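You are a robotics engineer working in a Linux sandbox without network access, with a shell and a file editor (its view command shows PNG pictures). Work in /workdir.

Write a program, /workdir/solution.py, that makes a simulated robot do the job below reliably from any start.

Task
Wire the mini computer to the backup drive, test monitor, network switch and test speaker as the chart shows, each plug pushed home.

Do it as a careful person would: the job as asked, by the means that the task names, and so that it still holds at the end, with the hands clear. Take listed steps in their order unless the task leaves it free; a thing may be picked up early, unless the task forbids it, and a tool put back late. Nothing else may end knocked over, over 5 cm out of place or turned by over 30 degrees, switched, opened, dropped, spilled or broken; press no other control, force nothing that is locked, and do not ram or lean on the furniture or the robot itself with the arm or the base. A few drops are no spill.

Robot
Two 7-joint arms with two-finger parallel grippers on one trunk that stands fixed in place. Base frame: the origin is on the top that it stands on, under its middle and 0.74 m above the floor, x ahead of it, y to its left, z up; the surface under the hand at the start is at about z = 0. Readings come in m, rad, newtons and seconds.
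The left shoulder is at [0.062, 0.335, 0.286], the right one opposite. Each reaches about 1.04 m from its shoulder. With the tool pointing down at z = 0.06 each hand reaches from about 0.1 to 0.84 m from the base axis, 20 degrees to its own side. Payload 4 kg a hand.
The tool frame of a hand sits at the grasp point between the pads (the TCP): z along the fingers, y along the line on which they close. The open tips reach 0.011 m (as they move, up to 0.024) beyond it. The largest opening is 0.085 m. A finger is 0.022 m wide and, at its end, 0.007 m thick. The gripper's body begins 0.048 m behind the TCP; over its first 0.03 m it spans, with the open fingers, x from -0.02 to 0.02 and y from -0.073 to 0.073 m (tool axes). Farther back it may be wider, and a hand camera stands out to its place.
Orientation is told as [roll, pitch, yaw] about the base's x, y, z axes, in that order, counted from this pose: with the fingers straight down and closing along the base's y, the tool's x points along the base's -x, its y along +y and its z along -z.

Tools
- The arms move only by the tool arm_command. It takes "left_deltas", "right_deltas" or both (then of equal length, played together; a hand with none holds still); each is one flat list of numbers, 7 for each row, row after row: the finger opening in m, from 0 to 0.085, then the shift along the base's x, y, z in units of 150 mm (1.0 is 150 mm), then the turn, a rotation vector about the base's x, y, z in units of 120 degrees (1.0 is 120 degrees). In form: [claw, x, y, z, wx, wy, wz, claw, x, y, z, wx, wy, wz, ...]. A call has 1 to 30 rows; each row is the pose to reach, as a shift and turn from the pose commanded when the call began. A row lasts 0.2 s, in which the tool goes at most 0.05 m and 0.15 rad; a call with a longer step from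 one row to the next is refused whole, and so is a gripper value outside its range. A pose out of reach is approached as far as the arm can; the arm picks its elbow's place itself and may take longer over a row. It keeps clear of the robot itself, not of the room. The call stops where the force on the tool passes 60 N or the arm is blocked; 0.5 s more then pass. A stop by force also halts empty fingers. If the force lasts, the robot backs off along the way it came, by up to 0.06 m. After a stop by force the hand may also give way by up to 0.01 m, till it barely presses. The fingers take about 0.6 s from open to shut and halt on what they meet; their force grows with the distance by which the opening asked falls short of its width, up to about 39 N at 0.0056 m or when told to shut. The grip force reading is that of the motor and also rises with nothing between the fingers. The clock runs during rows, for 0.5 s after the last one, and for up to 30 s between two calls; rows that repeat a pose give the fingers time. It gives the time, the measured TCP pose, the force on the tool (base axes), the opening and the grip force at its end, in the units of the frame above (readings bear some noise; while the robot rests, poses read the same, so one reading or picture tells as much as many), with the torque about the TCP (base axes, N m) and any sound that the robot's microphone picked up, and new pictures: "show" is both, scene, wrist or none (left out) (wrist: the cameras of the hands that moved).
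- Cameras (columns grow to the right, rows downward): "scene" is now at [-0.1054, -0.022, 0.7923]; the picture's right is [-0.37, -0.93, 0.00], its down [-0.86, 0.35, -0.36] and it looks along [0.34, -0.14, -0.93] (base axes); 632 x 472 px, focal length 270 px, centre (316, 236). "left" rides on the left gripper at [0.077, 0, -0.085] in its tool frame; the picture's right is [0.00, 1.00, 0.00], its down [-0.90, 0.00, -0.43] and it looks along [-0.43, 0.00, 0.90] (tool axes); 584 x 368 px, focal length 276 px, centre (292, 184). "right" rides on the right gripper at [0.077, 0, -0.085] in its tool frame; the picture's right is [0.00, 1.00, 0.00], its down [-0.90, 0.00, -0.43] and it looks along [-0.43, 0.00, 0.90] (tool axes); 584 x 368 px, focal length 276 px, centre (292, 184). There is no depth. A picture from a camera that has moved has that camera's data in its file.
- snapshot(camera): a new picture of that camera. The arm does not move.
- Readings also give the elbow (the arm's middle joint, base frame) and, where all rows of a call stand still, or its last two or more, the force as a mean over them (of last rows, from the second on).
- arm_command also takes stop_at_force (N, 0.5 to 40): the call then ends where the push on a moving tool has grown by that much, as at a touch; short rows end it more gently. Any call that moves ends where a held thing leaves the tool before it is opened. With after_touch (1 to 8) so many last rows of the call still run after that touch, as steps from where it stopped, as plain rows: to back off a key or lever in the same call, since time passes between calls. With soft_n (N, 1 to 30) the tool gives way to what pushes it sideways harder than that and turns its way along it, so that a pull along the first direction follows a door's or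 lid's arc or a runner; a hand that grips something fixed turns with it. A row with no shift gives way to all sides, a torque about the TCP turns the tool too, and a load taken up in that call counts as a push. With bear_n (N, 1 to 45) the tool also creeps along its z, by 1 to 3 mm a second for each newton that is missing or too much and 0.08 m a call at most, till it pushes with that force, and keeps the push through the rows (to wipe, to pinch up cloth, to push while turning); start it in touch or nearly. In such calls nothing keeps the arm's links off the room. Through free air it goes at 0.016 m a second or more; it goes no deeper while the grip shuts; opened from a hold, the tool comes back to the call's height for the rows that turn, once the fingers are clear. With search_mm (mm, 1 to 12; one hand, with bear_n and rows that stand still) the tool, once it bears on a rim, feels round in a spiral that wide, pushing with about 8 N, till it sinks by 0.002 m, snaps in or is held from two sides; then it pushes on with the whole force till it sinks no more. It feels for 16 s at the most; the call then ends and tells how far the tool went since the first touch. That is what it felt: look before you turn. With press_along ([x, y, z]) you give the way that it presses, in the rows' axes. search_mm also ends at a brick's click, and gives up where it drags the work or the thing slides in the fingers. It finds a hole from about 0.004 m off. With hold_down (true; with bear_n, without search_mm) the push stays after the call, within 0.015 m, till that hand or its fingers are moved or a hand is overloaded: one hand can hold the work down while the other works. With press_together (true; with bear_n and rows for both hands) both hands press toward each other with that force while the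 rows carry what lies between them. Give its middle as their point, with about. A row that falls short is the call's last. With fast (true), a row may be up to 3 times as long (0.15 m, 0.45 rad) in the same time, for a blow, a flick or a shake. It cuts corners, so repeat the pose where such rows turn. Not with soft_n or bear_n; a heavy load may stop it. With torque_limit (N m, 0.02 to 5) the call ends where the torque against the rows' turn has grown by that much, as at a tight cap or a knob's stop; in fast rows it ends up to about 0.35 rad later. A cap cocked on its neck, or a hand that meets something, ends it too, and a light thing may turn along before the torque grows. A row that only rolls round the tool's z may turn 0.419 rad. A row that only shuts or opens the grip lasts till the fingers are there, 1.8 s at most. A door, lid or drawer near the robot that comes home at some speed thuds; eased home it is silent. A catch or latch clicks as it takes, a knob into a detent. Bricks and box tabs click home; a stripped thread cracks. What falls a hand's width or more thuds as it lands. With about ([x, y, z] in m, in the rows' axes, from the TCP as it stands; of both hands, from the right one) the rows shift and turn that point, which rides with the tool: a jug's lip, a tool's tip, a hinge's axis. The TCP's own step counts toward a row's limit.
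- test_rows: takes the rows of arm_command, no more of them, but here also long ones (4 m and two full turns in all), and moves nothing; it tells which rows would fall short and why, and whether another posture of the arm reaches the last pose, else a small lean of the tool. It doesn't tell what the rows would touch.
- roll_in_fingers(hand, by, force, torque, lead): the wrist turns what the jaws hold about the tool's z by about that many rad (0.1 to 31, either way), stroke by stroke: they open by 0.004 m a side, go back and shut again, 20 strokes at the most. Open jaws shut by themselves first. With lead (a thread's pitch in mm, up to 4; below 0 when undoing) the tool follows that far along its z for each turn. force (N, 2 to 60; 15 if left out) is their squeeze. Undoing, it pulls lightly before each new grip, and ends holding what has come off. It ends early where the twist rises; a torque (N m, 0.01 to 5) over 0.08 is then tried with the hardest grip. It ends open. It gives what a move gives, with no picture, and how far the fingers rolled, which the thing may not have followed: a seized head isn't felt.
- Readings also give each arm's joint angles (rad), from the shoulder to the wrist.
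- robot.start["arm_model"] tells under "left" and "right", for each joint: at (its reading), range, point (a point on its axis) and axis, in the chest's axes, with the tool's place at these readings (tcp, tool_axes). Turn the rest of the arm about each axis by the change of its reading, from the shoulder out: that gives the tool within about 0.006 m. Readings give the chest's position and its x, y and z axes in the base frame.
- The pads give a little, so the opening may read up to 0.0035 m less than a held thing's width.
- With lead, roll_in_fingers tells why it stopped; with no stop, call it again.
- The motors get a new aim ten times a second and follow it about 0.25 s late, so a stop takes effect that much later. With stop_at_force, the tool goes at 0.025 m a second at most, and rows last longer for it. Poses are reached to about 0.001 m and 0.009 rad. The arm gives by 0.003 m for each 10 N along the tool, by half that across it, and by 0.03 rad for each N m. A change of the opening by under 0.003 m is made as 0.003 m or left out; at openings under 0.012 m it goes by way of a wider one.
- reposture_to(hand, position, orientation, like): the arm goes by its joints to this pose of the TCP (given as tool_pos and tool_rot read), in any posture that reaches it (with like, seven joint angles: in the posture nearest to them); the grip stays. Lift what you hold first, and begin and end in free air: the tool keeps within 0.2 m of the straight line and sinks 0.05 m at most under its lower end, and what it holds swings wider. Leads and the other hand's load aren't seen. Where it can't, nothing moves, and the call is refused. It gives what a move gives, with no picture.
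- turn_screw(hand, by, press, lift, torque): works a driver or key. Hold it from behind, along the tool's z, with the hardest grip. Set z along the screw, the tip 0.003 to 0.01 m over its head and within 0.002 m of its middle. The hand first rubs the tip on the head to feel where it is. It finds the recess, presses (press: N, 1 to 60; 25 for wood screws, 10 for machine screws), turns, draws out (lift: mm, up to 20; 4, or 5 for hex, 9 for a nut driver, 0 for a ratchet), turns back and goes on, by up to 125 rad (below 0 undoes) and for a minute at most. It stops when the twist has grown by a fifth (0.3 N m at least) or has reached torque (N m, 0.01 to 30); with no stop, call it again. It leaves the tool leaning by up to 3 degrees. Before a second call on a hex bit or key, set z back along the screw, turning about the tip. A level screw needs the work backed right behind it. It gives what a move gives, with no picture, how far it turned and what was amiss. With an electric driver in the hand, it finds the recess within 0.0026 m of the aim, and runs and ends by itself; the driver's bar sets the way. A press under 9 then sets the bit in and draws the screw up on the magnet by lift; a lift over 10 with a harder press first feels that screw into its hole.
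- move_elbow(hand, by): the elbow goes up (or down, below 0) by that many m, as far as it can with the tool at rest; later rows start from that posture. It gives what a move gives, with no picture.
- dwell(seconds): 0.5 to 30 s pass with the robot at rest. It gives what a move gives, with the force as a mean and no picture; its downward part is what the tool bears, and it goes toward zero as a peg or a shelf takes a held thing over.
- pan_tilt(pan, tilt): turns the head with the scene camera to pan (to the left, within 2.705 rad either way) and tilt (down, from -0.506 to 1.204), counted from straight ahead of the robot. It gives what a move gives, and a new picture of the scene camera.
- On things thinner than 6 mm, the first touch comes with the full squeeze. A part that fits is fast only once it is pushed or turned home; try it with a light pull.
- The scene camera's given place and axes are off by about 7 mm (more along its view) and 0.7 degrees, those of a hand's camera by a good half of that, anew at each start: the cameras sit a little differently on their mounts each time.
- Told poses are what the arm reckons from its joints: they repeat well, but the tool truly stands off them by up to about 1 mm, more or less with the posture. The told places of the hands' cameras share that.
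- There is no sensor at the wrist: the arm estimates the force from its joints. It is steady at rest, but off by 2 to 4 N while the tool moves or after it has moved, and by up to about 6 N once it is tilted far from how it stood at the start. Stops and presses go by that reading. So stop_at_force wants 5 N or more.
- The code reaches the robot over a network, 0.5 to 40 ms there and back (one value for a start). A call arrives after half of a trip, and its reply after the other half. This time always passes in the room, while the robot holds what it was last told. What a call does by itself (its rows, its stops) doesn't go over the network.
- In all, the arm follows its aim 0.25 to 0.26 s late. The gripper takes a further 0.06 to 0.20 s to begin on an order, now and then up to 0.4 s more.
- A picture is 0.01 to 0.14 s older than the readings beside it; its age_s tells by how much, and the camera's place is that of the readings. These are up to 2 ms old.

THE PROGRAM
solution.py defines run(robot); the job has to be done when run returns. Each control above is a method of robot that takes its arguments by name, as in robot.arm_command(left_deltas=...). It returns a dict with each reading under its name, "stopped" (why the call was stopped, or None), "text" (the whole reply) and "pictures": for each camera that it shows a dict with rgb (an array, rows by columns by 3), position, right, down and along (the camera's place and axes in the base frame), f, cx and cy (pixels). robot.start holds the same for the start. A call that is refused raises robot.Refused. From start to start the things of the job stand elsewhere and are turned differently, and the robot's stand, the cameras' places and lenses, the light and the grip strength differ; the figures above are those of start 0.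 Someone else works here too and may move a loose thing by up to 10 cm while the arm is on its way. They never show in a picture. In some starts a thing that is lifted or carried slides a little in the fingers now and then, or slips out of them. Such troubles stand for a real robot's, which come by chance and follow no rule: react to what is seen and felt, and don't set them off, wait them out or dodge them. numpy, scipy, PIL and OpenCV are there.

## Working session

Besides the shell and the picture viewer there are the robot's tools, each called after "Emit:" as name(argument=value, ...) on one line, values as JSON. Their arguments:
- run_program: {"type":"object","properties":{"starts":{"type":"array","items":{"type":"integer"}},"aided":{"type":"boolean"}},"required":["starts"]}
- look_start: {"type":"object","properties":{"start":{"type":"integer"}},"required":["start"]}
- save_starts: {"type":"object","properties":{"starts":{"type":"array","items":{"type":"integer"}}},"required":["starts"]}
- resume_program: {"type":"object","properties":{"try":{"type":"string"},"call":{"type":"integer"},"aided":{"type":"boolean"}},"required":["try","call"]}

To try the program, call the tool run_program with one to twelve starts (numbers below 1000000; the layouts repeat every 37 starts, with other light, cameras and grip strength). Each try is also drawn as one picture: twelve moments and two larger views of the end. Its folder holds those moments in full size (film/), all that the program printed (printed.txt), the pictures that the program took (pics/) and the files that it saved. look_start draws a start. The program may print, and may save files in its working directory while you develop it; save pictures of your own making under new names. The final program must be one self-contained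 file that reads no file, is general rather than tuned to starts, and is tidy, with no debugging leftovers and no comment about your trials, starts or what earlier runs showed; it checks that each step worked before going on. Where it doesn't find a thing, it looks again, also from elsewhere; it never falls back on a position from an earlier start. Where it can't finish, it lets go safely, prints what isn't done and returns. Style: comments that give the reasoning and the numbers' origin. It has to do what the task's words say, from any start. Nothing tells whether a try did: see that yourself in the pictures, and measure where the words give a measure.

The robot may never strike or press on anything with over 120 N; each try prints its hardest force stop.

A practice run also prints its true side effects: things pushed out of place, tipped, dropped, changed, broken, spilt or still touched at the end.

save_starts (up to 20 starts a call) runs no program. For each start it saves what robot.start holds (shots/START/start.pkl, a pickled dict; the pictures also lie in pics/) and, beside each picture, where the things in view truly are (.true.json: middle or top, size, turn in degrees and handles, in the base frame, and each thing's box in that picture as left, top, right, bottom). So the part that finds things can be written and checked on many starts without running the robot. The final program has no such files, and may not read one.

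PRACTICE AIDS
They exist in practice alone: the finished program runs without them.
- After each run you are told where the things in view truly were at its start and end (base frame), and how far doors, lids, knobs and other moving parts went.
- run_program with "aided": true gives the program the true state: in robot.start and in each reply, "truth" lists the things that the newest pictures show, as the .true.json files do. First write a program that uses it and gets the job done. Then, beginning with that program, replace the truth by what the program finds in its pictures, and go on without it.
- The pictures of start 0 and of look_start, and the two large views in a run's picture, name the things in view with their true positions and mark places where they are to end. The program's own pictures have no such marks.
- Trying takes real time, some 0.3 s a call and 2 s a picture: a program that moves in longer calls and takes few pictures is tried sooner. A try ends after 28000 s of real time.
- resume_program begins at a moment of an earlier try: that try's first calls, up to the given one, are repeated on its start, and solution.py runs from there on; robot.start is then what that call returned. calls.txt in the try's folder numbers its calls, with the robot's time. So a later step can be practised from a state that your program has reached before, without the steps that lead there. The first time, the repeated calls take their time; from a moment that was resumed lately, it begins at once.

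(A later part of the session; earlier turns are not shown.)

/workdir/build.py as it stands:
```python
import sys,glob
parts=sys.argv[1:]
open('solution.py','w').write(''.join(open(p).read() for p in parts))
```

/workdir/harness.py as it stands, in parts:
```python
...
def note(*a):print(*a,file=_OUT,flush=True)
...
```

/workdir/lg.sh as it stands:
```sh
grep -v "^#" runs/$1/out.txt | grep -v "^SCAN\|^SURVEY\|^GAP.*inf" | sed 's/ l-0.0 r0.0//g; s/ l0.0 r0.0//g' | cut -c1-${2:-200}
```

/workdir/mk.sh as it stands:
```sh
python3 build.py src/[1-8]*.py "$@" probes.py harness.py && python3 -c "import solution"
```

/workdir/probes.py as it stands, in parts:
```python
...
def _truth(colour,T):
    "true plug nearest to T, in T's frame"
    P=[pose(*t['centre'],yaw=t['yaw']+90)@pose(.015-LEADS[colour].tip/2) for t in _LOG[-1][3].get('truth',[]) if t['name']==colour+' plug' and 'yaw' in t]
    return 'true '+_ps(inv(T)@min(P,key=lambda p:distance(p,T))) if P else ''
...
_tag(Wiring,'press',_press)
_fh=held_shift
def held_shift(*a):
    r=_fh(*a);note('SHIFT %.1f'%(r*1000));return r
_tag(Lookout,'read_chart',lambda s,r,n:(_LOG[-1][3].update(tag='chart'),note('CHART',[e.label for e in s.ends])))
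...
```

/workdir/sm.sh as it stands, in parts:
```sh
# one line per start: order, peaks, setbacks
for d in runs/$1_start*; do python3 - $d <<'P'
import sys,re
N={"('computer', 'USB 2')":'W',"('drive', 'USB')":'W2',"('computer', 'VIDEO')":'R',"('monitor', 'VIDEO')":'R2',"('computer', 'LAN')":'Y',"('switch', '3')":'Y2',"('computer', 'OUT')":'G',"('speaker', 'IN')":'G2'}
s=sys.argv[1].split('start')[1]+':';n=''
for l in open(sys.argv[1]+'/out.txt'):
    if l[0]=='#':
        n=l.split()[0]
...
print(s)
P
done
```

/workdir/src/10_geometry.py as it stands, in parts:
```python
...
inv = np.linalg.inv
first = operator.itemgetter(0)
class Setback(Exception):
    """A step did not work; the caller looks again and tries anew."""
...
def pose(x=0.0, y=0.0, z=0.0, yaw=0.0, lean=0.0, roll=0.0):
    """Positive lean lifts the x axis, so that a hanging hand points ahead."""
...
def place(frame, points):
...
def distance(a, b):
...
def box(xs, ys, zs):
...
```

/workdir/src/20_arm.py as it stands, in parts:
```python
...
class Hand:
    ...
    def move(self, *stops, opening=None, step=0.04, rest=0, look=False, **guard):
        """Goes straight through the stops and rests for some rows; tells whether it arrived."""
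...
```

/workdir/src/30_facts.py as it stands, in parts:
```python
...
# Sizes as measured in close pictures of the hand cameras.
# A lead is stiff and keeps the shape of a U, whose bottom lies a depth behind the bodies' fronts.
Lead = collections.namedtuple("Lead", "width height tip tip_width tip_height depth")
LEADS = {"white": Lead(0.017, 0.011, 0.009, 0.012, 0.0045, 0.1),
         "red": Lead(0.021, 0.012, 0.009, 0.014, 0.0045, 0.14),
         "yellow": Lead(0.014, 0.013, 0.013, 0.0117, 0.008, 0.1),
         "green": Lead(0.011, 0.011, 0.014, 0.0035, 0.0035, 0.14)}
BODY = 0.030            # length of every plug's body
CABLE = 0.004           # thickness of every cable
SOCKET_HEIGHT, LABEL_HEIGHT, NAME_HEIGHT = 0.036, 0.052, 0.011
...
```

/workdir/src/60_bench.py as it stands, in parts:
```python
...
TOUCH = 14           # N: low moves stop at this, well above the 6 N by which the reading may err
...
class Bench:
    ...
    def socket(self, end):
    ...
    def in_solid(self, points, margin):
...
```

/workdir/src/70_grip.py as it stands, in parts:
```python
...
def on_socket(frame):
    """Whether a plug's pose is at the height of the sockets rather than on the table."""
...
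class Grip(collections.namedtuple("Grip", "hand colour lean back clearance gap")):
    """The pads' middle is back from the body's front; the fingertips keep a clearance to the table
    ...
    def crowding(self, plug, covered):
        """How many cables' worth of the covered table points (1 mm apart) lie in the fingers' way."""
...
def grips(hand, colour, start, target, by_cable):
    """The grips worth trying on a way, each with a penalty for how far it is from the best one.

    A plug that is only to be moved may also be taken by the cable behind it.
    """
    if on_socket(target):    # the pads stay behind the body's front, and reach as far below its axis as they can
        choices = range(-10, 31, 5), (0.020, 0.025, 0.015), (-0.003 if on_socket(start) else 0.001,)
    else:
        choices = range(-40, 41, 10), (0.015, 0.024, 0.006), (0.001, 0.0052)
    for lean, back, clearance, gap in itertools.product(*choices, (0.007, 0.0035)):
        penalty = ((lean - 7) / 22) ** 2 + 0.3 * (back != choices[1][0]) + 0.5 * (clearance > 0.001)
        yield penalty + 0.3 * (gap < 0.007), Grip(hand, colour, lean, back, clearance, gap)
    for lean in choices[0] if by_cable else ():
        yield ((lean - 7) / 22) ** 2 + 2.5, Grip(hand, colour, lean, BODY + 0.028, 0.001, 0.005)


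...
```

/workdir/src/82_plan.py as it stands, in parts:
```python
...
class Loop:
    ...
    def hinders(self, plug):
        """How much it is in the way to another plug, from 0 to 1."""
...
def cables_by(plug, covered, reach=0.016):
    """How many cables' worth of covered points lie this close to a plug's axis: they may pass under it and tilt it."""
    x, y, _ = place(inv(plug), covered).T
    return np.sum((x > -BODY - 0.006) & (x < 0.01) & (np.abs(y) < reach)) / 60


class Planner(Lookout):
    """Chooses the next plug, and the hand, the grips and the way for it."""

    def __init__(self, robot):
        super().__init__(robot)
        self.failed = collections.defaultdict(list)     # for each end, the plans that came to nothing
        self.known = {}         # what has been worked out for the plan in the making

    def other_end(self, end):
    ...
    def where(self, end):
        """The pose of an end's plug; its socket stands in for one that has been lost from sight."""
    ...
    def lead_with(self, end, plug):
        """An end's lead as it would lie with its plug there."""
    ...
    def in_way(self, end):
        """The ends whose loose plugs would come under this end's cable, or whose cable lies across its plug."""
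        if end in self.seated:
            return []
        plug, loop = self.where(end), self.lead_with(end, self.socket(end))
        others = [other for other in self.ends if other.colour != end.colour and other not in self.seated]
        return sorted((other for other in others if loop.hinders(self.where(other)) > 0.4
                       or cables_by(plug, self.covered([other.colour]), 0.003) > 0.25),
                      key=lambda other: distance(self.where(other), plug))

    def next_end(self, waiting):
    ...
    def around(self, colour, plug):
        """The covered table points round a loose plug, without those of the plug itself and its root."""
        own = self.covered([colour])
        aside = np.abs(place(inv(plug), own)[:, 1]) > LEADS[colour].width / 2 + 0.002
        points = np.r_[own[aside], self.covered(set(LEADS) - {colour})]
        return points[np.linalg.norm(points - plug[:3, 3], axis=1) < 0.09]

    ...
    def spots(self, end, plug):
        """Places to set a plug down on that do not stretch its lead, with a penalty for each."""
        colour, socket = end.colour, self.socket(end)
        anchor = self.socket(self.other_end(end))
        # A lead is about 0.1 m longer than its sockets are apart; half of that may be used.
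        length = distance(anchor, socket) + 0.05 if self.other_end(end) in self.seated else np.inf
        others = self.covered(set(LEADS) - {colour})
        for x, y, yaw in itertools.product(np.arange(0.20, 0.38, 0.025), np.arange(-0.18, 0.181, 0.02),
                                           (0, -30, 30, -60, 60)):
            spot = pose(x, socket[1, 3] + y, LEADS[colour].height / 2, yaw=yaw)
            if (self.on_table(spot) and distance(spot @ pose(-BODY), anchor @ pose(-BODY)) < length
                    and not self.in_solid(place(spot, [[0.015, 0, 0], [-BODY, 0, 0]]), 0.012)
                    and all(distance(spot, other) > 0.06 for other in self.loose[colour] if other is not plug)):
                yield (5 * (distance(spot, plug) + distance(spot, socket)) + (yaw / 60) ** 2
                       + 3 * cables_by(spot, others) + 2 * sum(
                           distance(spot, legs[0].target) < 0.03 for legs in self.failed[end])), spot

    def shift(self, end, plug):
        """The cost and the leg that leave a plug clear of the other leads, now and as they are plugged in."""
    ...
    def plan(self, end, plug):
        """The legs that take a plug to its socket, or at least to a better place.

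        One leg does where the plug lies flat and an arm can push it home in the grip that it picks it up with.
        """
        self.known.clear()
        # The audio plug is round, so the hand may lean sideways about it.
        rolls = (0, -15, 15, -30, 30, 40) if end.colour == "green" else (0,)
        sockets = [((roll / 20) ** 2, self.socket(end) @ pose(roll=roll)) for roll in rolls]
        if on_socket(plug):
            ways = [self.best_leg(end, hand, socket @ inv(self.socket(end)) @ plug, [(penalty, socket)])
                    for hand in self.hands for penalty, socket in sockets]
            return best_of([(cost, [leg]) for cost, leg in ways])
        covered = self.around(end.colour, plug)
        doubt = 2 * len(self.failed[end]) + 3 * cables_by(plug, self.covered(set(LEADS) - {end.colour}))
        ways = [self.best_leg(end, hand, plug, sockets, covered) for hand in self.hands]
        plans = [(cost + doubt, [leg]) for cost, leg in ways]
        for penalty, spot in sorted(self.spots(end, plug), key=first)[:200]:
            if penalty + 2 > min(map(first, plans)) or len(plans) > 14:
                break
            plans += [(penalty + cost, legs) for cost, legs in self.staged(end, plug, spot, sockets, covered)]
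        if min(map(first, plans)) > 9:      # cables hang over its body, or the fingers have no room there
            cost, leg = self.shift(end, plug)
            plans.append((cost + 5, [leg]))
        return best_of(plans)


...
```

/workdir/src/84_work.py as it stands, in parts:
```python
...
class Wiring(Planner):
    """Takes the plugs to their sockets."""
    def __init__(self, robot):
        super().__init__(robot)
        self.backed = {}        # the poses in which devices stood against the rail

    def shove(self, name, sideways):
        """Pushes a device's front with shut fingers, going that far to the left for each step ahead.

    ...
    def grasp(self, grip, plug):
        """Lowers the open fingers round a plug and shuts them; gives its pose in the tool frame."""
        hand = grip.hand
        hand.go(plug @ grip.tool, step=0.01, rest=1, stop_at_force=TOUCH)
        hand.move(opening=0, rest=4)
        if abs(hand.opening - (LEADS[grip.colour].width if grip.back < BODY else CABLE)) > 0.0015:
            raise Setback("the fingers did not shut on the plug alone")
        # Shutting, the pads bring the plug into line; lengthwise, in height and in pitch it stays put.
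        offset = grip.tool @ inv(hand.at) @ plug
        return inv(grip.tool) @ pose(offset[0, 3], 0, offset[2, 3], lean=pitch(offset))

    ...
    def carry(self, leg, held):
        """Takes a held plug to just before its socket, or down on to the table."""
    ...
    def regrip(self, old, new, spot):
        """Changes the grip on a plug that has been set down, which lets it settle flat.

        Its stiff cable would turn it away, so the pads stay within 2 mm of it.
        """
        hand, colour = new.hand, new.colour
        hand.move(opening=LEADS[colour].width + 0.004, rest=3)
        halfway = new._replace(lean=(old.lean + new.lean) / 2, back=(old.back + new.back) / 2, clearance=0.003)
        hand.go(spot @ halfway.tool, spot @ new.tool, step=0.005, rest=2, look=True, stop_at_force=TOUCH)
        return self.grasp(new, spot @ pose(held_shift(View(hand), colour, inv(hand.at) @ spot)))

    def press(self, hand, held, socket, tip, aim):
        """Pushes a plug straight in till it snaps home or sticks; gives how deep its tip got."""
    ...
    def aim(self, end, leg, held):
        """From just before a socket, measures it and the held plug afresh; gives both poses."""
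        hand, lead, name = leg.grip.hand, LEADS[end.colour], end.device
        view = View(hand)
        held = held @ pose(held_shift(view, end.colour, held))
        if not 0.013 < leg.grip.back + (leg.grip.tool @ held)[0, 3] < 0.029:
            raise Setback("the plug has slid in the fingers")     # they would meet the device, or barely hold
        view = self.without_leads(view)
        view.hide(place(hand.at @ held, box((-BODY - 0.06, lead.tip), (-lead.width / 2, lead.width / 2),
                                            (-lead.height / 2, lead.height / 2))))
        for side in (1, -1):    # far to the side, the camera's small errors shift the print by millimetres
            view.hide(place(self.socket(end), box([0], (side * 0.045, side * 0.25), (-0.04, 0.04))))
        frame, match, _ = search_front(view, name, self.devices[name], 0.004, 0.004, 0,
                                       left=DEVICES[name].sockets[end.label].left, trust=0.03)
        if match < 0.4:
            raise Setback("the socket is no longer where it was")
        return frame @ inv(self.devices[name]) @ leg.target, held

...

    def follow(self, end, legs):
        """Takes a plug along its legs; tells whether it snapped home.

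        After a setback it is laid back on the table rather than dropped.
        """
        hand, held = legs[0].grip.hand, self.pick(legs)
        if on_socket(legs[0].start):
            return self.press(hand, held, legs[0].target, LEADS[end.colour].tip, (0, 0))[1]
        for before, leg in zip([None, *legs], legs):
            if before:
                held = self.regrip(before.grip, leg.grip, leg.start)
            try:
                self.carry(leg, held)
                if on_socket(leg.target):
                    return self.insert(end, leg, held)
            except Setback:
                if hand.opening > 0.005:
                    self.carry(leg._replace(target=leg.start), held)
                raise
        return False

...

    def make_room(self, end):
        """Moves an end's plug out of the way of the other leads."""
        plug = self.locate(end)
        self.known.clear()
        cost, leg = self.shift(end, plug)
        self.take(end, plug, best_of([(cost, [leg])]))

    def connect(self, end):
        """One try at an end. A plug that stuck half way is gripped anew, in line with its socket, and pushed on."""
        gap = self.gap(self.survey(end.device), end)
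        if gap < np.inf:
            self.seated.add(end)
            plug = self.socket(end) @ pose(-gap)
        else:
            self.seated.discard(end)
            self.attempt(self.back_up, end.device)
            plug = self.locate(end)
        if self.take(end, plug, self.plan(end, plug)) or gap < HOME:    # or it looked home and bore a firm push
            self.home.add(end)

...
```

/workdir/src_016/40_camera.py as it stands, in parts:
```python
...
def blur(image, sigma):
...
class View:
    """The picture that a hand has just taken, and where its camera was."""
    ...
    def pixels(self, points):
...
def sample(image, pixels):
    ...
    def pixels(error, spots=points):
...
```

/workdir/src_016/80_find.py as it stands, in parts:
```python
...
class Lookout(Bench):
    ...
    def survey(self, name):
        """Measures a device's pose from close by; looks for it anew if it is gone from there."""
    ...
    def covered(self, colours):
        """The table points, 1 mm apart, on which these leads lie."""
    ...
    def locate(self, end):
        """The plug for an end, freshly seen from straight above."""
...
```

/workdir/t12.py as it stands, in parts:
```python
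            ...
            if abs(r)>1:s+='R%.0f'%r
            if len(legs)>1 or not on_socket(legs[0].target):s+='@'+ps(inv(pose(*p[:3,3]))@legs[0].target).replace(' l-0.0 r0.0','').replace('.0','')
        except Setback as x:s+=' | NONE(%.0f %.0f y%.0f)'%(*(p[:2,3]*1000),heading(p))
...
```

```bash
cd /workdir && sed -i 's/held_fit(v,c,d\[.held.\],-.02,/held_fit(v,c,d["held"],-.004,/; s/for kw in .*:$/for kw in ({},dict(prior=60),dict(prior=45,fw=.02),dict(prior=45,sp=.02,floor=.01)):/' t22.py && python3 t22.py
```

```text
{}
    ! 017_start14 626 [  0.   -15.5   -1.42   0.82   0.14]
white 34 med [ 0.06 -0.33  0.02  0.19] sd [2.72 0.93 0.39 0.04] minmatch 0.116 err -15 -1 -1 1 2 2
    ! 016_start0 236 [ 0.   -5.06  0.24  0.99  0.15]
    ! 017_start14 311 [ 19.   -11.17   2.29   0.1    0.14]
red 32 med [-0.   -0.29  0.1   0.2 ] sd [2.92 1.2  0.56 0.03] minmatch 0.136 err -11 -5 -3 3 3 4
yellow 32 med [-0.11 -0.04  0.02  0.22] sd [0.78 0.7  0.32 0.04] minmatch 0.153 err -3 -1 -1 1 1 1
green 33 med [ 0.33 -1.05  0.11  0.13] sd [1.84 1.53 0.43 0.03] minmatch 0.093 err -2 -1 -1 4 4 4
{'prior': 60}
    ! 017_start14 626 [  0.   -16.    -1.19   0.91   0.14]
white 34 med [ 0.06 -0.33  0.02  0.19] sd [2.8  0.92 0.4  0.04] minmatch 0.116 err -16 -1 -1 1 2 2
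    ! 016_start0 236 [ 0.   -5.06  0.24  0.99  0.15]
    ! 017_start14 311 [ 19.   -11.17   2.29   0.1    0.14]
red 32 med [-0.   -0.29  0.1   0.2 ] sd [2.92 1.2  0.56 0.03] minmatch 0.136 err -11 -5 -3 3 3 4
yellow 32 med [-0.11 -0.04  0.02  0.22] sd [0.78 0.7  0.32 0.04] minmatch 0.153 err -3 -1 -1 1 1 1
green 33 med [ 0.33 -1.05  0.11  0.13] sd [1.84 1.53 0.43 0.03] minmatch 0.093 err -2 -1 -1 4 4 4
{'prior': 45, 'fw': 0.02}
    ! 017_start14 626 [  0.   -15.5   -1.42   0.82   0.13]
    ! 017_start14 652 [  4.   -19.    -0.96   1.68   0.11]
white 34 med [ 0.   -0.33  0.02  0.19] sd [4.16 0.93 0.47 0.04] minmatch 0.096 err -19 -15 -1 1 2 2
    ! 016_start0 236 [ 0.   -5.06  0.24  0.99  0.15]
    ! 017_start14 311 [ 19.   -11.17   2.29   0.1    0.14]
red 32 med [-0.   -0.29  0.1   0.2 ] sd [2.92 1.2  0.56 0.03] minmatch 0.136 err -11 -5 -3 3 3 4
yellow 32 med [-0.11 -0.04  0.02  0.22] sd [0.78 0.7  0.32 0.04] minmatch 0.153 err -3 -1 -1 1 1 1
green 33 med [ 0.33 -1.05  0.11  0.13] sd [1.84 1.53 0.43 0.03] minmatch 0.093 err -2 -1 -1 4 4 4
{'prior': 45, 'sp': 0.02, 'floor': 0.01}
    ! 017_start14 626 [  0.   -16.    -1.19   0.91   0.14]
white 34 med [ 0.03 -0.33  0.02  0.19] sd [2.79 0.9  0.4  0.04] minmatch 0.113 err -16 -1 -1 1 1 2
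    ! 016_start0 236 [ 0.   -5.06  0.24  0.99  0.15]
    ! 017_start14 311 [ 19.   -11.17   2.29   0.1    0.13]
red 32 med [-0.   -0.29  0.1   0.2 ] sd [2.9  1.2  0.55 0.03] minmatch 0.131 err -11 -5 -3 3 3 4
yellow 32 med [-0.11 -0.04  0.    0.21] sd [0.76 0.68 0.32 0.04] minmatch 0.146 err -3 -1 -1 1 1 1
green 33 med [ 0.33 -0.96  0.11  0.13] sd [1.81 1.53 0.43 0.03] minmatch 0.09 err -2 -1 -1 4 4 4
```

```bash
cd /workdir && sh lg.sh 017_start14 230 | sed -n '/VIDEO/,$p' | grep -A7 "^PLAN ('computer', 'VIDEO')" | head -32; echo; sh lg.sh 017_start4 230 | grep -A11 "^PLAN ('computer', 'VIDEO')" | head -30
```

```text
PLAN ('computer', 'VIDEO') left ((0, 0.02, 0.001, 0.007), '(244 129 y16)', '(398.8 16.4 36.0 | y0.1)', 0) cpu 73
HELD (0.1 0.0 0.7 | y-0.0) true (0.0 -1.0 0.0 | y-0.3 l0.0 r-0.2)
CARRIED true (-0.2 -0.1 -2.4 | y-0.1 l0.2 r-0.2)
SHIFT -2.7
PRESS [0.  0.7] NO peak 50 [ 6.4 -0.3 -6. ] [-50.  -1.   1.] -8.9:-0 -8.9:3 -8.8:8 -8.8:10 -8.6:11 -8.5:14 -6.3:14 -6.2:17 -6.3:21 -6.3:24 -6.2:25 -6.3:28 -6.2:32 -6.1:34 -6.2:38 -6.1:40 -5.9:41 -5.7:44 -5.2:46 -3.9:47 -2.5:47 -1.
GAP ('computer', 'VIDEO') 8.75 true (-5.9 -0.7 -6.0 | y-2.2)
PLAN ('computer', 'VIDEO') left ((5, 0.02, -0.003, 0.007), '(390 16 y0)', '(398.4 16.3 36.0 | y0.2)', 0) cpu 75
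HELD (-0.2 0.0 0.1 | y-0.0 l-0.1 r0.0) true (2.9 -0.3 -6.0 | y-0.3 l0.0 r-0.1)
PRESS [0 0] NO peak 24 [-8.3 -0.2 -0.1] [-24.  -0.   2.] -8.6:3 -8.4:7 -8.4:11 -8.3:13 -8.3:14 -8.4:17 -8.3:21 -8.3:24
GAP ('computer', 'VIDEO') 8.75 true (-6.2 -0.6 -6.0 | y-0.1)
PLAN ('computer', 'VIDEO') left ((5, 0.02, -0.003, 0.007), '(390 17 y0)', '(398.7 16.6 36.0 | y0.1)', 0) cpu 76
HELD (0.8 0.0 0.0 | y-0.0 l-0.2 r0.0) true (2.5 -0.6 -6.0 | y-0.1 l-0.0 r0.1)
PRESS [0 0] NO peak 22 [-8.5 -0.   0.1] [-22.  -0.   3.] -8.8:2 -8.5:5 -8.4:8 -8.4:12 -8.4:16 -8.5:18 -8.5:20 -8.5:22
PLAN ('monitor', 'VIDEO') right ((15, 0.02, 0.001, 0.007), '(332 343 y5)', '(399.1 334.3 36.0 | y0.3)', 0) cpu 79
HELD (0.3 0.0 -0.0 | y-0.0 l0.2 r0.0) true (-0.5 1.0 -0.0 | y-0.2 l0.0 r-0.1)
CARRIED true (-1.3 1.1 -2.2 | y0.5 l0.1 r-0.1)
SHIFT -3.7
PRESS [0.  0.7] SNAP peak 24 [-2.7 -0.   1.1] [-24.  -2.   1.] -10.6:2 -10.4:4 -10.4:5 -10.1:8 -9.4:10 -9.4:11 -9.1:13 -9.1:16 -8.9:17 -7.5:17 -7.5:20 -7.4:22 -7.2:23 -2.7:20 -2.7:24
--
PLAN ('computer', 'VIDEO') left ((5, 0.02, -0.003, 0.007), '(390 16 y0)', '(398.7 16.3 36.0 | y0.2)', 0) cpu 100
HELD (-0.0 0.0 -0.7 | y-0.0 l0.1 r0.0) true (2.6 -0.5 -6.0 | y-0.1)
PRESS [0 0] NO peak 23 [-8.3 -0.  -0.1] [-23.  -1.   1.] -8.4:4 -8.4:6 -8.3:8 -8.3:11 -8.3:14 -8.3:18 -8.3:19 -8.3:23
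GAP ('computer', 'VIDEO') 8.75 true (-5.9 -0.3 -6.0 | y-1.2)
PLAN ('computer', 'VIDEO') left ((5, 0.02, -0.003, 0.007), '(390 16 y0)', '(398.4 16.1 36.0 | y0.2)', 0) cpu 101
HELD (0.2 0.0 0.2 | y-0.0 l0.1 r0.0) true (2.8 0.3 -6.0 | y0.9 l0.0 r-0.0)
PRESS [0 0] NO peak 23 [-8.4 -0.   0.2] [-23.   1.   4.] -8.8:2 -8.7:5 -8.6:9 -8.6:10 -8.6:14 -8.5:17 -8.4:20 -8.4:23
GAP ('computer', 'VIDEO') 8.75 true (-6.3 -0.4 -6.0 | y-0.2)
PLAN ('computer', 'VIDEO') left ((5, 0.02, -0.003, 0.007), '(390 16 y0)', '(398.8 16.4 36.0 | y0.2)', 0) cpu 102
HELD (0.6 0.0 -0.0 | y-0.0 l0.2 r0.0) true (2.4 -0.4 -6.0 | y-0.1)
PRESS [0 0] NO peak 20 [-8.6 -0.   0.1] [-20.  -0.   1.] -8.7:4 -8.7:6 -8.7:8 -8.7:10 -8.7:13 -8.6:17 -8.6:20
GAP ('computer', 'LAN') -0.25 true (-0.6 -1.3 0.0 | y-0.1)
GAP ('computer', 'USB 2') 0.50 true (-0.2 -0.7 0.0 | y-2.1)

PLAN ('computer', 'VIDEO') left ((5, 0.02, 0.001, 0.007), '(252 -85 y-8)', '(397.3 -85.9 36.0 | y0.1)', 0) cpu 53
HELD (0.2 0.0 0.1 | y-0.0 l-0.1 r0.0) true (0.8 -0.8 -0.0 | y-0.4 l-0.0 r0.1)
CARRIED true (1.0 -1.1 -0.4 | y-0.3 l-0.1 r0.1)
SHIFT -0.7
PRESS [0.  0.7] NO peak 27 [-8.1 -0.2  0.6] [-27.   2.   2.] -9.1:-0 -8.1:2 -8.1:4 -8.1:7 -8.2:10 -8.1:13 -8.1:15 -8.0:16 -8.1:19 -8.0:22 -8.1:24 -8.1:27
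PRESS [1.8 0.7] NO peak 24 [-8.2  1.9  0.5] [-24.   1.   2.] -9.0:1 -8.2:3 -8.1:6 -8.2:9 -8.2:13 -8.1:17 -8.2:18 -8.1:21 -8.2:24
PRESS [-1.8  0.7] NO peak 27 [-8.  -2.1  1. ] [-27.  -0.   1.] -9.1:-0 -8.3:1 -8.3:4 -8.4:7 -8.0:9 -8.0:12 -7.9:13 -8.0:16 -7.9:18 -7.9:22 -7.9:25 -8.0:27
PRESS [0.  3.5] NO peak 26 [-8.  -0.5  3.5] [-26.   1.   2.] -9.1:-1 -8.1:1 -8.1:4 -8.0:6 -8.0:9 -8.1:11 -8.0:14 -8.1:17 -8.1:20 -8.1:23 -8.0:26
PRESS [ 0. -2.] NO peak 49 [-0.3 -0.1 -4.3] [-1.  1. -0.] -9.1:-1 -8.0:1 -7.1:3 -6.4:5 -6.0:8 -5.9:10 -5.9:12 -5.9:15 -5.8:17 -5.8:19 -5.8:21 -5.7:24 -5.8:27 -5.8:29 -4.2:31 -4.1:35 -4.0:35 -3.8:39 -3.6:42 -3.4:43 -3.3:45 -3.0:48 
GAP ('computer', 'VIDEO') 6.00 true (-3.7 -0.8 -2.0 | y-0.0)
PLAN ('computer', 'VIDEO') left ((5, 0.02, -0.003, 0.007), '(391 -86 y0)', '(397.2 -86.2 36.0 | y0.0)', 0) cpu 55
HELD (0.5 0.0 -0.0 | y-0.0 l-0.1 r0.0) true (2.3 -1.0 -2.0 | y-1.0 l0.0 r-0.3)
PRESS [0 0] SNAP peak 48 [ 2.1 -0.5  0.5] [-48.   2.   3.] -6.0:3 -5.9:6 -6.0:8 -5.9:11 -5.9:12 -5.8:15 -5.7:18 -5.0:19 -4.8:22 -4.6:25 -4.5:26 -4.3:28 -4.2:31 -2.8:30 -1.8:33 -1.7:34 -1.7:37 -1.6:40 -1.5:43 -1.3:46 -1.2:47 -0.8:4
PLAN ('monitor', 'VIDEO') left ((0, 0.02, 0.001, 0.007), '(346 286 y26)', '(399.2 234.7 36.0 | y0.2)', 0) cpu 58
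HELD (0.4 0.0 -0.3 | y-0.0) true (1.1 -1.1 -0.0 | y0.2 l0.0 r0.2)
CARRIED true (1.5 -0.4 -0.1 | y-0.2 l-0.1 r-0.0)
SHIFT 0.3
PRESS [0.  0.7] SNAP peak 19 [ 1.7 -0.1 -0.5] [-19.   1.   2.] -9.3:-0 -7.5:-0 -6.8:2 -6.1:4 -5.4:6 -5.0:9 -3.8:11 -3.3:13 -3.3:15 -2.8:16 -2.8:18 1.6:15 1.7:19
PLAN ('switch', '3') left ((10, 0.015, 0.001, 0.007), '(317 -344 y-24)', '(350.0 -307.2 6.5 | y-0.0)', 0) ((10, 0.02, 0.001, 0.007), '(350 -307 y0)', '(397.0 -327.2 36.0 | y-0.1)', 0) cpu 62
HELD (0.2 0.0 -0.1 | y-0.0 l0.1 r0.0) true (1.6 -0.5 0.5 | y0.3 l0.0 r0.1)
SHIFT 0.0
HELD (-0.2 0.0 -0.7 | y-0.0) true (2.5 -0.8 0.5 | y-0.8 l-0.0 r-0.0)
```

```bash
cd /workdir && sh sm.sh 017 | cut -c1-900; grep -n "^PLAN\|^MOVE\|^SETBACK\|^SCAN" runs/017_start14/out.txt | sed 's/ l-0.0 r0.0//g; s/ l0.0 r0.0//g' | sed -n '8,40p' | cut -c1-260; cat t17.py
```

```text
14: [R (325 30 y1) (250 116 y0)#71] Wl/20 Gl+/15 W2l+ {the left arm was stopped on its way#202} W2l+ {the left arm was stopped on its way#224} W2l+ {the left arm was stopped on its way#246} [W2 (277 134 y42) (375 122 y30)#258] {the left arm was stopped on its way#264} [W2 (277 134 y42) (350 242 y60)#276] Rl/no50 Rl/no24 Rl/no22 R2r/24 Yr/16 [W2 (349 186 y23) (350 222 y60)#468] Y2l+/15 G2l+/18 W2l+ {the plug has slid in the fingers#630} W2l+/16 Rl/no23 Rl/no23 Rl/no20 Rl/no20 Rl/no21 Rl/no23 cpu 112
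3: [R (340 58 y2) (225 39 y0)#71] Wl/21 W2l/15 Yl/18 Gl/13 Rl/21 R2r/20 Y2l+/19 G2l/12 cpu 71
4: Yl+/18 Gl/39 [R (357 -20 y-0) (250 -86 y0)#175] Wl/19 W2l/16 Rl/no27/no24/no27/no26/no49 Rl/48 R2l/19 Y2l+/16 G2r+/23 cpu 71
5: [R (366 49 y4) (350 21 y0)#75] Wl/22 W2l/20 Rl/21 R2r/20 Yr/12 Y2l/19 Gl/17 G2l/15 cpu 73
83:MOVE ('computer', 'VIDEO') 1.6 left (0, 0.015, 0.001, 0.007) (325 30 y1) (250 116 y0)
100:SCAN {'w': ['(293 78 y31)', '(355 -24 y33)'], 'r': ['(332 342 y1)', '(250 116 y0)'], 'y': ['(270 -217 y-14)', '(303 -80 y-13)'], 'g': ['(275 -6 y7)', '(316 -339 y7)']}
105:SCAN {'w': ['(293 79 y32)', '(354 -24 y33)'], 'r': ['(249 116 y5)', '(332 342 y1)'], 'y': ['(270 -217 y-14)', '(303 -80 y-13)'], 'g': ['(275 -6 y8)', '(316 -339 y7)']}
116:SCAN {'w': ['(294 78 y30)', '(355 -24 y32)'], 'r': ['(250 117 y5)', '(332 342 y1)'], 'y': ['(302 -80 y-14)', '(270 -216 y-14)'], 'g': ['(275 -6 y8)', '(316 -339 y7)']}
117:PLAN ('computer', 'USB 2') left ((5, 0.02, 0.001, 0.007), '(355 -24 y32)', '(398.5 56.4 36.0 | y0.1)', 0) cpu 40
148:SCAN {'w': ['(294 78 y30)'], 'r': ['(250 117 y5)', '(332 342 y1)'], 'y': ['(303 -80 y-13)', '(270 -217 y-15)'], 'g': ['(280 44 y28)', '(275 -6 y8)']}
153:SCAN {'w': ['(270 108 y39)'], 'r': ['(249 116 y5)', '(332 342 y1)'], 'y': ['(303 -80 y-13)', '(270 -217 y-15)'], 'g': ['(280 44 y30)', '(275 -6 y8)']}
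164:SCAN {'w': ['(269 108 y38)'], 'r': ['(250 117 y6)', '(332 342 y1)'], 'y': ['(303 -81 y-14)', '(270 -217 y-15)'], 'g': ['(280 45 y30)']}
169:SCAN {'w': ['(269 108 y38)'], 'r': ['(250 117 y6)', '(332 342 y1)'], 'y': ['(270 -217 y-13)', '(303 -81 y-14)'], 'g': ['(316 -339 y6)', '(280 45 y30)']}
170:PLAN ('computer', 'OUT') left ((10, 0.006, 0.001, 0.0035), '(280 45 y30)', '(350.0 -3.8 5.5 | y-0.0)', 0) ((5, 0.02, 0.001, 0.007), '(350 -4 y0)', '(398.7 -23.8 36.0 | y0.1)', 0) cpu 46
210:SCAN {'w': ['(269 108 y38)'], 'r': ['(250 117 y6)', '(332 342 y1)'], 'y': ['(303 -80 y-13)', '(270 -217 y-14)'], 'g': ['(316 -339 y6)']}
215:SCAN {'w': ['(271 110 y40)'], 'r': ['(249 116 y5)', '(332 342 y1)'], 'y': ['(303 -80 y-13)', '(270 -217 y-14)'], 'g': ['(316 -339 y6)']}
238:SCAN {'w': ['(271 110 y41)'], 'r': ['(250 116 y4)', '(332 342 y1)'], 'y': ['(303 -81 y-14)', '(270 -217 y-14)'], 'g': ['(316 -339 y6)']}
239:PLAN ('drive', 'USB') left ((10, 0.006, 0.0052, 0.0035), '(271 110 y41)', '(350.0 142.1 5.5 | y-0.0)', 0) ((5, 0.02, 0.001, 0.007), '(350 142 y0)', '(398.5 182.1 36.0 | y-0.3)', 0) cpu 52
246:SETBACK the left arm was stopped on its way
251:SCAN {'w': ['(271 110 y41)'], 'r': ['(250 116 y4)', '(332 342 y1)'], 'y': ['(303 -80 y-13)', '(270 -217 y-15)'], 'g': ['(316 -339 y6)']}
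256:SCAN {'w': ['(271 111 y40)'], 'r': ['(249 117 y5)', '(332 342 y1)'], 'y': ['(303 -80 y-13)', '(270 -217 y-15)'], 'g': ['(316 -339 y6)']}
267:SCAN {'w': ['(271 110 y41)'], 'r': ['(250 117 y5)', '(332 342 y1)'], 'y': ['(303 -80 y-14)', '(270 -217 y-15)'], 'g': ['(316 -339 y6)']}
268:PLAN ('drive', 'USB') left ((0, 0.006, 0.0052, 0.0035), '(271 110 y41)', '(300.0 122.1 5.5 | y-0.0)', 0) ((5, 0.02, 0.001, 0.007), '(300 122 y0)', '(398.6 182.1 36.0 | y-0.5)', 0) cpu 58
275:SETBACK the left arm was stopped on its way
280:SCAN {'w': ['(271 110 y41)'], 'r': ['(250 117 y5)', '(332 342 y1)'], 'y': ['(303 -80 y-13)', '(270 -217 y-15)'], 'g': ['(316 -339 y6)']}
285:SCAN {'w': ['(271 110 y40)'], 'r': ['(249 117 y5)', '(332 342 y1)'], 'y': ['(303 -80 y-13)', '(270 -217 y-15)'], 'g': ['(316 -339 y6)']}
296:SCAN {'w': ['(271 110 y41)'], 'r': ['(250 117 y5)', '(332 342 y1)'], 'y': ['(303 -80 y-14)', '(270 -217 y-15)'], 'g': ['(316 -339 y6)']}
297:PLAN ('drive', 'USB') left ((20, 0.015, 0.0052, 0.0035), '(271 110 y41)', '(325.0 101.9 5.5 | y-0.0)', 0) ((5, 0.02, 0.001, 0.007), '(325 102 y0)', '(398.7 181.9 36.0 | y-0.3)', 0) cpu 63
304:SETBACK the left arm was stopped on its way
309:SCAN {'w': ['(271 110 y41)'], 'r': ['(250 117 y5)', '(332 342 y1)'], 'y': ['(302 -80 y-13)', '(269 -216 y-14)'], 'g': ['(316 -339 y6)']}
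314:SCAN {'w': ['(277 133 y42)'], 'r': ['(244 129 y16)', '(332 342 y1)'], 'y': ['(302 -80 y-13)', '(269 -216 y-14)'], 'g': ['(316 -339 y6)']}
319:SCAN {'w': ['(277 134 y42)'], 'r': ['(244 129 y16)', '(332 342 y1)'], 'y': ['(302 -80 y-13)', '(269 -216 y-14)'], 'g': ['(316 -339 y6)']}
320:MOVE ('drive', 'USB') 3.9 left (20, 0.015, 0.0052, 0.007) (277 134 y42) (375 122 y30)
327:SETBACK the left arm was stopped on its way
332:SCAN {'w': ['(277 134 y42)'], 'r': ['(244 129 y16)', '(332 342 y1)'], 'y': ['(303 -80 y-13)', '(270 -216 y-14)'], 'g': ['(316 -339 y6)']}
337:SCAN {'w': ['(277 134 y41)'], 'r': ['(244 129 y15)', '(332 342 y1)'], 'y': ['(303 -80 y-13)', '(270 -216 y-14)'], 'g': ['(316 -339 y6)']}
342:SCAN {'w': ['(277 134 y42)'], 'r': ['(244 129 y15)', '(332 342 y1)'], 'y': ['(303 -80 y-13)', '(270 -216 y-14)'], 'g': ['(316 -339 y6)']}
from off import *
import sys
run=sys.argv[1];want=list(map(int,sys.argv[2:]))
ims=[]
for n,name,kw,r in load(run):
    if r['pictures'] and n in want:
        im=rgb(list(r['pictures'].values())[0])[::-1,::-1].copy();cv2.putText(im,'#%d'%n,(5,20),0,.7,(0,255,255),2);ims.append(im)
sheet(ims,2 if len(ims)<5 else 3,scale=1.3 if len(ims)<5 else 1)
```

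```bash
cd /workdir && cp -r src src_017 && python3 - <<'E'
import re
def sub(fn,a,b):
    s=open(fn).read();assert s.count(a)==1,(fn,a,s.count(a));open(fn,'w').write(s.replace(a,b))
f='src/50_plugs.py';s=open(f).read();i=s.index('def held_shift')
open(f,'w').write(s[:i]+'''def slide_in_fingers(view, colour, held):
    """How far a plug between the fingers lies ahead of its supposed pose in the tool frame, and how it is pitched.

    Three edges show: the body's upper front and lower rear edges as changes of
    colour, the latter only beside the cable, and the upper rear edge as a glint.
    """
    lead = LEADS[colour]
    slope = np.gradient(np.log(blur(view.rgb, 0.7) + 10), axis=0)     # towards the tip
    tint, light = slope @ np.float32(lead.tint), slope.mean(2)
    shifts, leans = np.arange(-0.02, 0.014, 0.00025), np.arange(-24, 24.1, 0.5)
    # The front stays at its height while a cable lifts the rear or weighs it down.
    turns = [pose(-0.004, lean=lean) @ pose(0.004) for lean in leans]

    def along_edge(image, x, side, across):
        edge = box([x], np.multiply(across, lead.width), [side * lead.height / 2])
        points = np.array([place(turn, edge) for turn in turns])[:, None] + np.outer(shifts, [1, 0, 0])[:, None]
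        strength = sample(image, view.pixels(place(view.tool @ held, points))).mean(2)
        return ndimage.gaussian_filter1d(np.clip(strength, 0, None), 2, axis=1)

    # The glint may be lost on either of its sides, and a white rear may be as light as the table.
    middle, beside = np.linspace(-0.3, 0.3, 7), [-0.42, -0.38, -0.34, 0.34, 0.38, 0.42]
    glint = 0.02 + along_edge(-light, -BODY, 1, middle) + along_edge(light, -BODY - 0.0012, 1, middle)
    rear = 0.04 * (colour == "white") + along_edge(tint, -BODY + 0.0006, -1, beside)
    match = np.cbrt(along_edge(-tint, 0, 1, middle) * glint * rear)
    likely = match / (1 + (leans[:, None] / 45) ** 2 + (shifts / 0.025) ** 2)
    row, column = np.unravel_index(likely.argmax(), match.shape)
    if match[row, column] < 0.06:      # a plug gives 0.09 or more
        raise Setback("the plug does not show between the fingers")
    return shifts[column], leans[row]


''')
f='src/30_facts.py'
sub(f,'''# A lead is stiff and keeps the shape of a U, whose bottom lies a depth behind the bodies' fronts.
Lead = collections.namedtuple("Lead", "width height tip tip_width tip_height depth")
LEADS = {"white": Lead(0.017, 0.011, 0.009, 0.012, 0.0045, 0.1),
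         "red": Lead(0.021, 0.012, 0.009, 0.014, 0.0045, 0.14),
         "yellow": Lead(0.014, 0.013, 0.013, 0.0117, 0.008, 0.1),
         "green": Lead(0.011, 0.011, 0.014, 0.0035, 0.0035, 0.14)}
''','''# A lead is stiff and keeps the shape of a U, whose bottom lies a depth behind the bodies' fronts.
# Its tint is the mix of red, green and blue that sets it off from grey.
Lead = collections.namedtuple("Lead", "width height tip tip_width tip_height depth tint")
LEADS = {"white": Lead(0.017, 0.011, 0.009, 0.012, 0.0045, 0.1, (0.6, 0.6, 0.6)),
         "red": Lead(0.021, 0.012, 0.009, 0.014, 0.0045, 0.14, (1, -0.5, -0.5)),
         "yellow": Lead(0.014, 0.013, 0.013, 0.0117, 0.008, 0.1, (0.5, 0.5, -1)),
         "green": Lead(0.011, 0.011, 0.014, 0.0035, 0.0035, 0.14, (-0.5, 1, -0.5))}
''')
f='src/70_grip.py'
sub(f,'''        x, y, _ = place(inv(plug), covered).T
        swept = (np.abs(x + self.back) < 0.013) & (np.abs(y) < self.opening / 2 + 0.009)
        # High fingertips pass over cables that lie on the table, but not over hanging ones.
        return swept.sum() / 50 * (0.3 if self.clearance > 0.004 else 1)
''','''        x, y, _ = place(inv(plug), covered).T
        swept = (np.abs(x + self.back) < 0.013) & (np.abs(y) < self.opening / 2 + 0.009)
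        # High fingertips pass over cables that lie on the table, but not over hanging ones or over plugs.
        return swept.sum() / 50 * (0.3 if self.clearance > 0.004 else 1) + 2 * np.any(covered[swept, 2] > CABLE)
''')
sub(f,'''    if on_socket(target):    # the pads stay behind the body's front, and reach as far below its axis as they can
''','''    if on_socket(start) or on_socket(target):
        # The pads stay behind the body's front, and reach as far below its axis as they can.
''')
sub(f,"for lean in choices[0] if by_cable else ():","for lean in choices[0] if by_cable and not on_socket(start) else ():")
f='src/82_plan.py'
sub(f,'''class Planner(Lookout):''','''def footprint(colour, plug):
    """Points 3 mm apart on the top of a plug, with its tip."""
    lead = LEADS[colour]
    return place(plug, box(np.arange(-BODY, lead.tip, 0.003), np.linspace(-0.5, 0.5, 6) * lead.width, [lead.height / 2]))


class Planner(Lookout):''')
sub(f,'''        """The ends whose loose plugs would come under this end's cable, or whose cable lies across its plug."""
        if end in self.seated:
            return []
        plug, loop = self.where(end), self.lead_with(end, self.socket(end))
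        others = [other for other in self.ends if other.colour != end.colour and other not in self.seated]
        return sorted((other for other in others if loop.hinders(self.where(other)) > 0.4
                       or cables_by(plug, self.covered([other.colour]), 0.003) > 0.25),
                      key=lambda other: distance(self.where(other), plug))
''','''        """The ends of other leads whose loose plugs would come under this end's cable or leave
        the fingers no room, or whose cable lies across its plug; the nearest comes first."""
        if end in self.seated:
            return []
        plug, loop = self.where(end), self.lead_with(end, self.socket(end))
        narrow = Grip(None, end.colour, 0, 0.02, 0.001, 0.0035)
        others = [other for other in self.ends if other.colour != end.colour and other not in self.seated]
        return sorted((other for other in others if loop.hinders(self.where(other)) > 0.4
                       or narrow.crowding(plug, footprint(other.colour, self.where(other))) > 0
                       or cables_by(plug, self.covered([other.colour]), 0.003) > 0.25),
                      key=lambda other: distance(self.where(other), plug))
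''')
sub(f,'''        points = np.r_[own[aside], self.covered(set(LEADS) - {colour})]
''','''        plugs = [footprint(kind, other) for kind in LEADS for other in self.loose[kind] if other is not plug]
        points = np.concatenate([own[aside], self.covered(set(LEADS) - {colour}), *plugs])
''')
sub(f,'''        others = self.covered(set(LEADS) - {colour})
        for x''','''        cables = self.covered(set(LEADS) - {colour})
        plugs = [other for kind in LEADS for other in self.loose[kind] if other is not plug]
        for x''')
sub(f,'''                    and not self.in_solid(place(spot, [[0.015, 0, 0], [-BODY, 0, 0]]), 0.012)
                    and all(distance(spot, other) > 0.06 for other in self.loose[colour] if other is not plug)):
                yield (5 * (distance(spot, plug) + distance(spot, socket)) + (yaw / 60) ** 2
                       + 3 * cables_by(spot, others) + 2 * sum(
                           distance(spot, legs[0].target) < 0.03 for legs in self.failed[end])), spot
''','''                    and not self.in_solid(place(spot, [[0.015, 0, 0], [-BODY, 0, 0]]), 0.012)):
                # Other plugs may yet be dragged by some centimetres.
                near = sum(np.interp(distance(spot, other), [0.03, 0.045, 0.08], [5, 1, 0]) for other in plugs)
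                tried = sum(distance(spot, legs[0].target) < 0.03 for legs in self.failed[end])
                yield (5 * (distance(spot, plug) + distance(spot, socket)) + (yaw / 60) ** 2
                       + 3 * cables_by(spot, cables) + 2 * near + 2 * tried), spot
''')
f='src/84_work.py'
sub(f,'''            raise Setback("the fingers did not shut on the plug alone")
''','''            if not on_socket(plug):     # let go a little higher, a plug on its side is rolled back by its cable
                hand.move(pose(z=0.015) @ hand.told, stop_at_force=TOUCH)
            raise Setback("the fingers did not shut on the plug alone")
''')
sub(f,'''        return self.grasp(new, spot @ pose(held_shift(View(hand), colour, inv(hand.at) @ spot)))
''','''        shift, _ = slide_in_fingers(View(hand), colour, inv(hand.at) @ spot)
        return self.grasp(new, spot @ pose(shift))
''')
sub(f,'''        held = held @ pose(held_shift(view, end.colour, held))
        if not 0.013 < leg.grip.back + (leg.grip.tool @ held)[0, 3] < 0.029:
            raise Setback("the plug has slid in the fingers")     # they would meet the device, or barely hold
''','''        shift, droop = slide_in_fingers(view, end.colour, held)
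        held = held @ pose(shift)
        if not 0.013 < leg.grip.back + (leg.grip.tool @ held)[0, 3] < 0.029:
            raise Setback("the plug has slid in the fingers")     # they would meet the device, or barely hold
        # A socket straightens a plug by 5 degrees; one that is 10 off wedges. The light may
        # mislead, though, and would do so every time: after two fresh grips it is tried anyway.
        if abs(droop) > 6:
            self.tipped[end] += 1
            if self.tipped[end] % 3:
                raise Setback("the plug has tipped in the fingers")
''')
sub(f,'''        self.backed = {}        # the poses in which devices stood against the rail
''','''        self.backed = {}        # the poses in which devices stood against the rail
        self.tipped = collections.Counter()     # how often each end's plug has seemed pitched in the fingers
        self.pushed = collections.Counter()     # how often it has been gripped anew in its socket
''')
sub(f,'''    def follow(self, end, legs):''','''    def pull(self, hand, held):
        """Draws a wedged plug out of its socket. A light device that comes along is pushed back."""
        start, unloaded = hand.told, hand.force
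        back = start @ held @ pose(-0.03) @ inv(held)      # the arm gives by half of that before it pulls with 25 N
        if not hand.move(back, step=0.003, rest=3) or np.linalg.norm(hand.force - unloaded) > 8:
            hand.move(start, step=0.003)
            raise Setback("the plug does not come out")

    def follow(self, end, legs):''')
sub(f,'''        if on_socket(legs[0].start):
            return self.press(hand, held, legs[0].target, LEADS[end.colour].tip, (0, 0))[1]
''','''        if on_socket(legs[0].start):
            if on_socket(legs[0].target):
                return self.press(hand, held, legs[0].target, LEADS[end.colour].tip, (0, 0))[1]
            self.pull(hand, held)
            self.seated.discard(end)
''')
sub(f,'''                if hand.opening > 0.005:
                    self.carry(leg._replace(target=leg.start), held)
''','''                if hand.opening > 0.005 and not on_socket(leg.start):
                    self.carry(leg._replace(target=leg.start), held)
''')
sub(f,'''        plug = self.locate(end)
        self.known.clear()
        cost, leg = self.shift(end, plug)
''','''        self.known.clear()
        cost, leg = self.shift(end, plug)
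''')
sub(f,'''    def make_room(self, end):
        """Moves an end's plug out of the way of the other leads."""
''','''    def set_aside(self, end, plug):
        """Lays an end's plug down out of the way of the other leads."""
''')
sub(f,'''    def connect(self, end):
        """One try at an end. A plug that stuck half way is gripped anew, in line with its socket, and pushed on."""
        gap = self.gap(self.survey(end.device), end)
        if gap < np.inf:
            self.seated.add(end)
            plug = self.socket(end) @ pose(-gap)
        else:
''','''    def make_room(self, end):
        self.set_aside(end, self.locate(end))

    def connect(self, end):
        """One try at an end.

        A plug that stuck half way is gripped anew, in line with its socket, and pushed on.
        If that has not helped either, it is wedged and has to come out.
        """
        gap = self.gap(self.survey(end.device), end)
        if gap < np.inf:
            self.seated.add(end)
            self.pushed[end] += 1
            plug = self.socket(end) @ pose(-gap)
            if self.pushed[end] % 2 == 0 and gap > 0.005:
                return self.set_aside(end, plug)
        else:
''')
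f='probes.py'
sub(f,'''_fh=held_shift
def held_shift(*a):
    r=_fh(*a);note('SHIFT %.1f'%(r*1000));return r''','''_fh=slide_in_fingers
def slide_in_fingers(*a):
    r=_fh(*a);note('SHIFT %.1f PITCH %.1f'%(r[0]*1000,r[1]));return r''')
sub(f,"P=[pose(*t['centre'],yaw=t['yaw']+90)@","P=[pose(*t['centre'],yaw=t['yaw']+90,lean=t.get('tilt',90)-90)@")
E
sh mk.sh; cat t20.py; cat exp_stop.py
```

```text
from t12 import *
def one(k):
    b=layout(k);s=f'{k:2d}';t0=time.process_time();shifts=collections.Counter();c=b.devices['computer']
    N=dict(zip(ENDS,'W W2 R R2 Y Y2 G G2'.split()))
    for col,e in (('red',ENDS[3]),('green',ENDS[7])):
        if len(b.loose[col])==1:b.loose[col].append(b.loose[col][0]@pose(0,.313 if col=='red' else -.336))
    rel=lambda p:'(%.0f %.0f y%.0f)'%(p[0,3]*1000,(p[1,3]-c[1,3])*1000,heading(p))
    while w:=[e for e in ENDS if e not in b.home]:
        e=b.next_end(w);ob=[o for o in b.in_way(e) if shifts[o]<3]
        if ob:
            o=ob[0];shifts[o]+=1;p=b.where(o);b.known.clear();cost,leg=b.shift(o,p)
            s+=' [%s for %s %s>%s %.1f]'%(N[o],N[e],rel(p),rel(leg.target),cost)
            b.loose[o.colour]=[f for f in b.loose[o.colour] if f is not p]+[leg.target];continue
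        p=b.where(e);s+=' '+N[e]
        if len(sys.argv)>1:
            try:
                legs=b.plan(e,p);s+=':'+legs[0].grip.hand.side[0]+str(len(legs))+('' if on_socket(legs[-1].target) else '!')
            except Setback:s+=':NONE'
        b.seated.add(e);b.home.add(e);b.loose[e.colour]=[pose(min(.6*(.399-p[0,3]),.36-f[0,3])*(LEADS[e.colour].depth<.12))@f for f in b.loose[e.colour] if f is not p]
    return s+' %.0fs'%(time.process_time()-t0)
if __name__=='__main__':
    import multiprocessing as mp
    for s in mp.Pool(4).map(one,range(20)):print(s)
# dev: the first press at each end is cut short at the catch, to try the regrip in the socket
_press0=Wiring.press;_cut=set()
def _short(self,hand,held,socket,tip,aim):
    key=round(socket[1,3],2)
    if any(abs(key-k)<.015 for k in _cut):return _press0(self,hand,held,socket,tip,aim)
    mv=hand.move
    def m(*a,**k):
        r=mv(*a,**k)
        if (inv(socket)@hand.at@held)[0,3]>-.0052:_cut.add(key);return False
        return r
    hand.move=m
    try:return _press0(self,hand,held,socket,tip,aim)
    finally:del hand.move
Wiring.press=_short
```

```bash
cd /workdir && time python3 t20.py plan | cut -c1-250; cat > exp_wedge.py <<'E'
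# dev: the first press at some ends is made with a pitched plug, to try the recovery
_press0=Wiring.press;_done=set();_ins0=Wiring.insert
def _ins(self,end,leg,held):
    self._wedge=end.colour in('red','white','yellow') and end not in _done and (end.device!='computer' or end.colour=='red')
    try:return _ins0(self,end,leg,held)
    finally:
        if self._wedge:_done.add(end)
        self._wedge=False
def _w(self,hand,held,socket,tip,aim):
    if getattr(self,'_wedge',False):held=held@pose(tip-.002,lean=-16)@pose(.002-tip)
    return _press0(self,hand,held,socket,tip,aim)
Wiring.press=_w;Wiring.insert=_ins
E
```

```text
 0 Y:l1 G:l1 [R for W (324 40 y7)>(350 22 y0) 1.0] W:l1 W2:r1 R:l1 R2:l1 Y2:l1 G2:r2 14s
 1 W:l1 W2:r1 Y:l1 [G for R (249 8 y14)>(250 -18 y0) 1.0] R:l1 R2:l1 Y2:l1 G:l1 G2:l1 4s
 2 W:r1 W2:r1 R:l1 R2:r1 Y:l1 Y2:l1 G:l1 G2:l2 3s
 3 Y:l1 G:l1 [R for W (339 62 y2)>(350 22 y0) 0.6] W:r1 W2:r1 R:l1 R2:l1 Y2:l1 G2:r1! 15s
 4 Y:l1 G:l1 [R for W (358 88 y0)>(350 22 y0) 1.7] W:l1 W2:l1 R:l1 R2:r1 Y2:l1 G2:r2 8s
 5 Y:l1 G:l1 [R for W (364 50 y3)>(350 22 y0) 0.5] W:r1 W2:r1 R:l1 R2:r1 Y2:l1 G2:r2 13s
 6 W:l1 W2:l1 R:l1 R2:r2 Y:l1 Y2:l1 G:l1 G2:r1! 11s
 7 W:l1 W2:r1 R:l1 R2:r1 Y:l1 Y2:l1 G:l1 G2:l1 3s
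 8 W:l1 W2:r1 R:l1 R2:r1 Y:l1 Y2:l1 G:l1 G2:l2 4s
 9 Y:l1 G:l1 [R for W (280 38 y-2)>(300 22 y0) 0.7] W:l1 W2:l1 R:l1 R2:r1 Y2:r1 G2:r2 6s
10 W:l1 W2:r1 R:l1 R2:r1 Y:l1 Y2:l1 G:l1 G2:r1! 12s
11 W:l1 W2:l1 R:l1 R2:r1 Y:l1 Y2:r1 G:l1 G2:r2 3s
12 W:l1 W2:l1 Y:l1 G:l1 R:l1 R2:r1 Y2:l1 G2:r2 7s
13 W:l1 W2:r1 Y:l1 G:l1 R:l1 R2:l1 Y2:l1 G2:r1! 13s
14 Y:l1 [R for W (324 32 y1)>(225 122 y0) 1.8] W:l1 W2:l1 G:r1 R:r1 R2:r1 Y2:l1 G2:l2 7s
15 Y:l1 G:l1 [R for W (304 63 y24)>(300 22 y0) 0.6] W:l1 W2:NONE R:l1 R2:r2 Y2:l1 G2:r1! 15s
16 W:r1 W2:l1 R:r1 R2:l1 Y:l1 Y2:l1 G:l1 G2:r1! 10s
17 W:l1 W2:l1 R:l1 R2:r1 Y:l1 Y2:l1 G:l1 G2:r2 5s
18 W:l1 W2:l1 R:l1 R2:l1 Y:l1 Y2:l1 G:l1 G2:r1! 13s
19 Y:l1 [G for W (259 51 y6)>(225 -18 y0) 1.3] W:l1 W2:l1 R:l1 R2:l1 Y2:l1 G:l1 G2:l2 3s
real	1m31.811s
user	2m50.301s
sys	0m0.298s
```

```bash
cd /workdir && sh mk.sh exp_wedge.py
```

```text
(no output)
```

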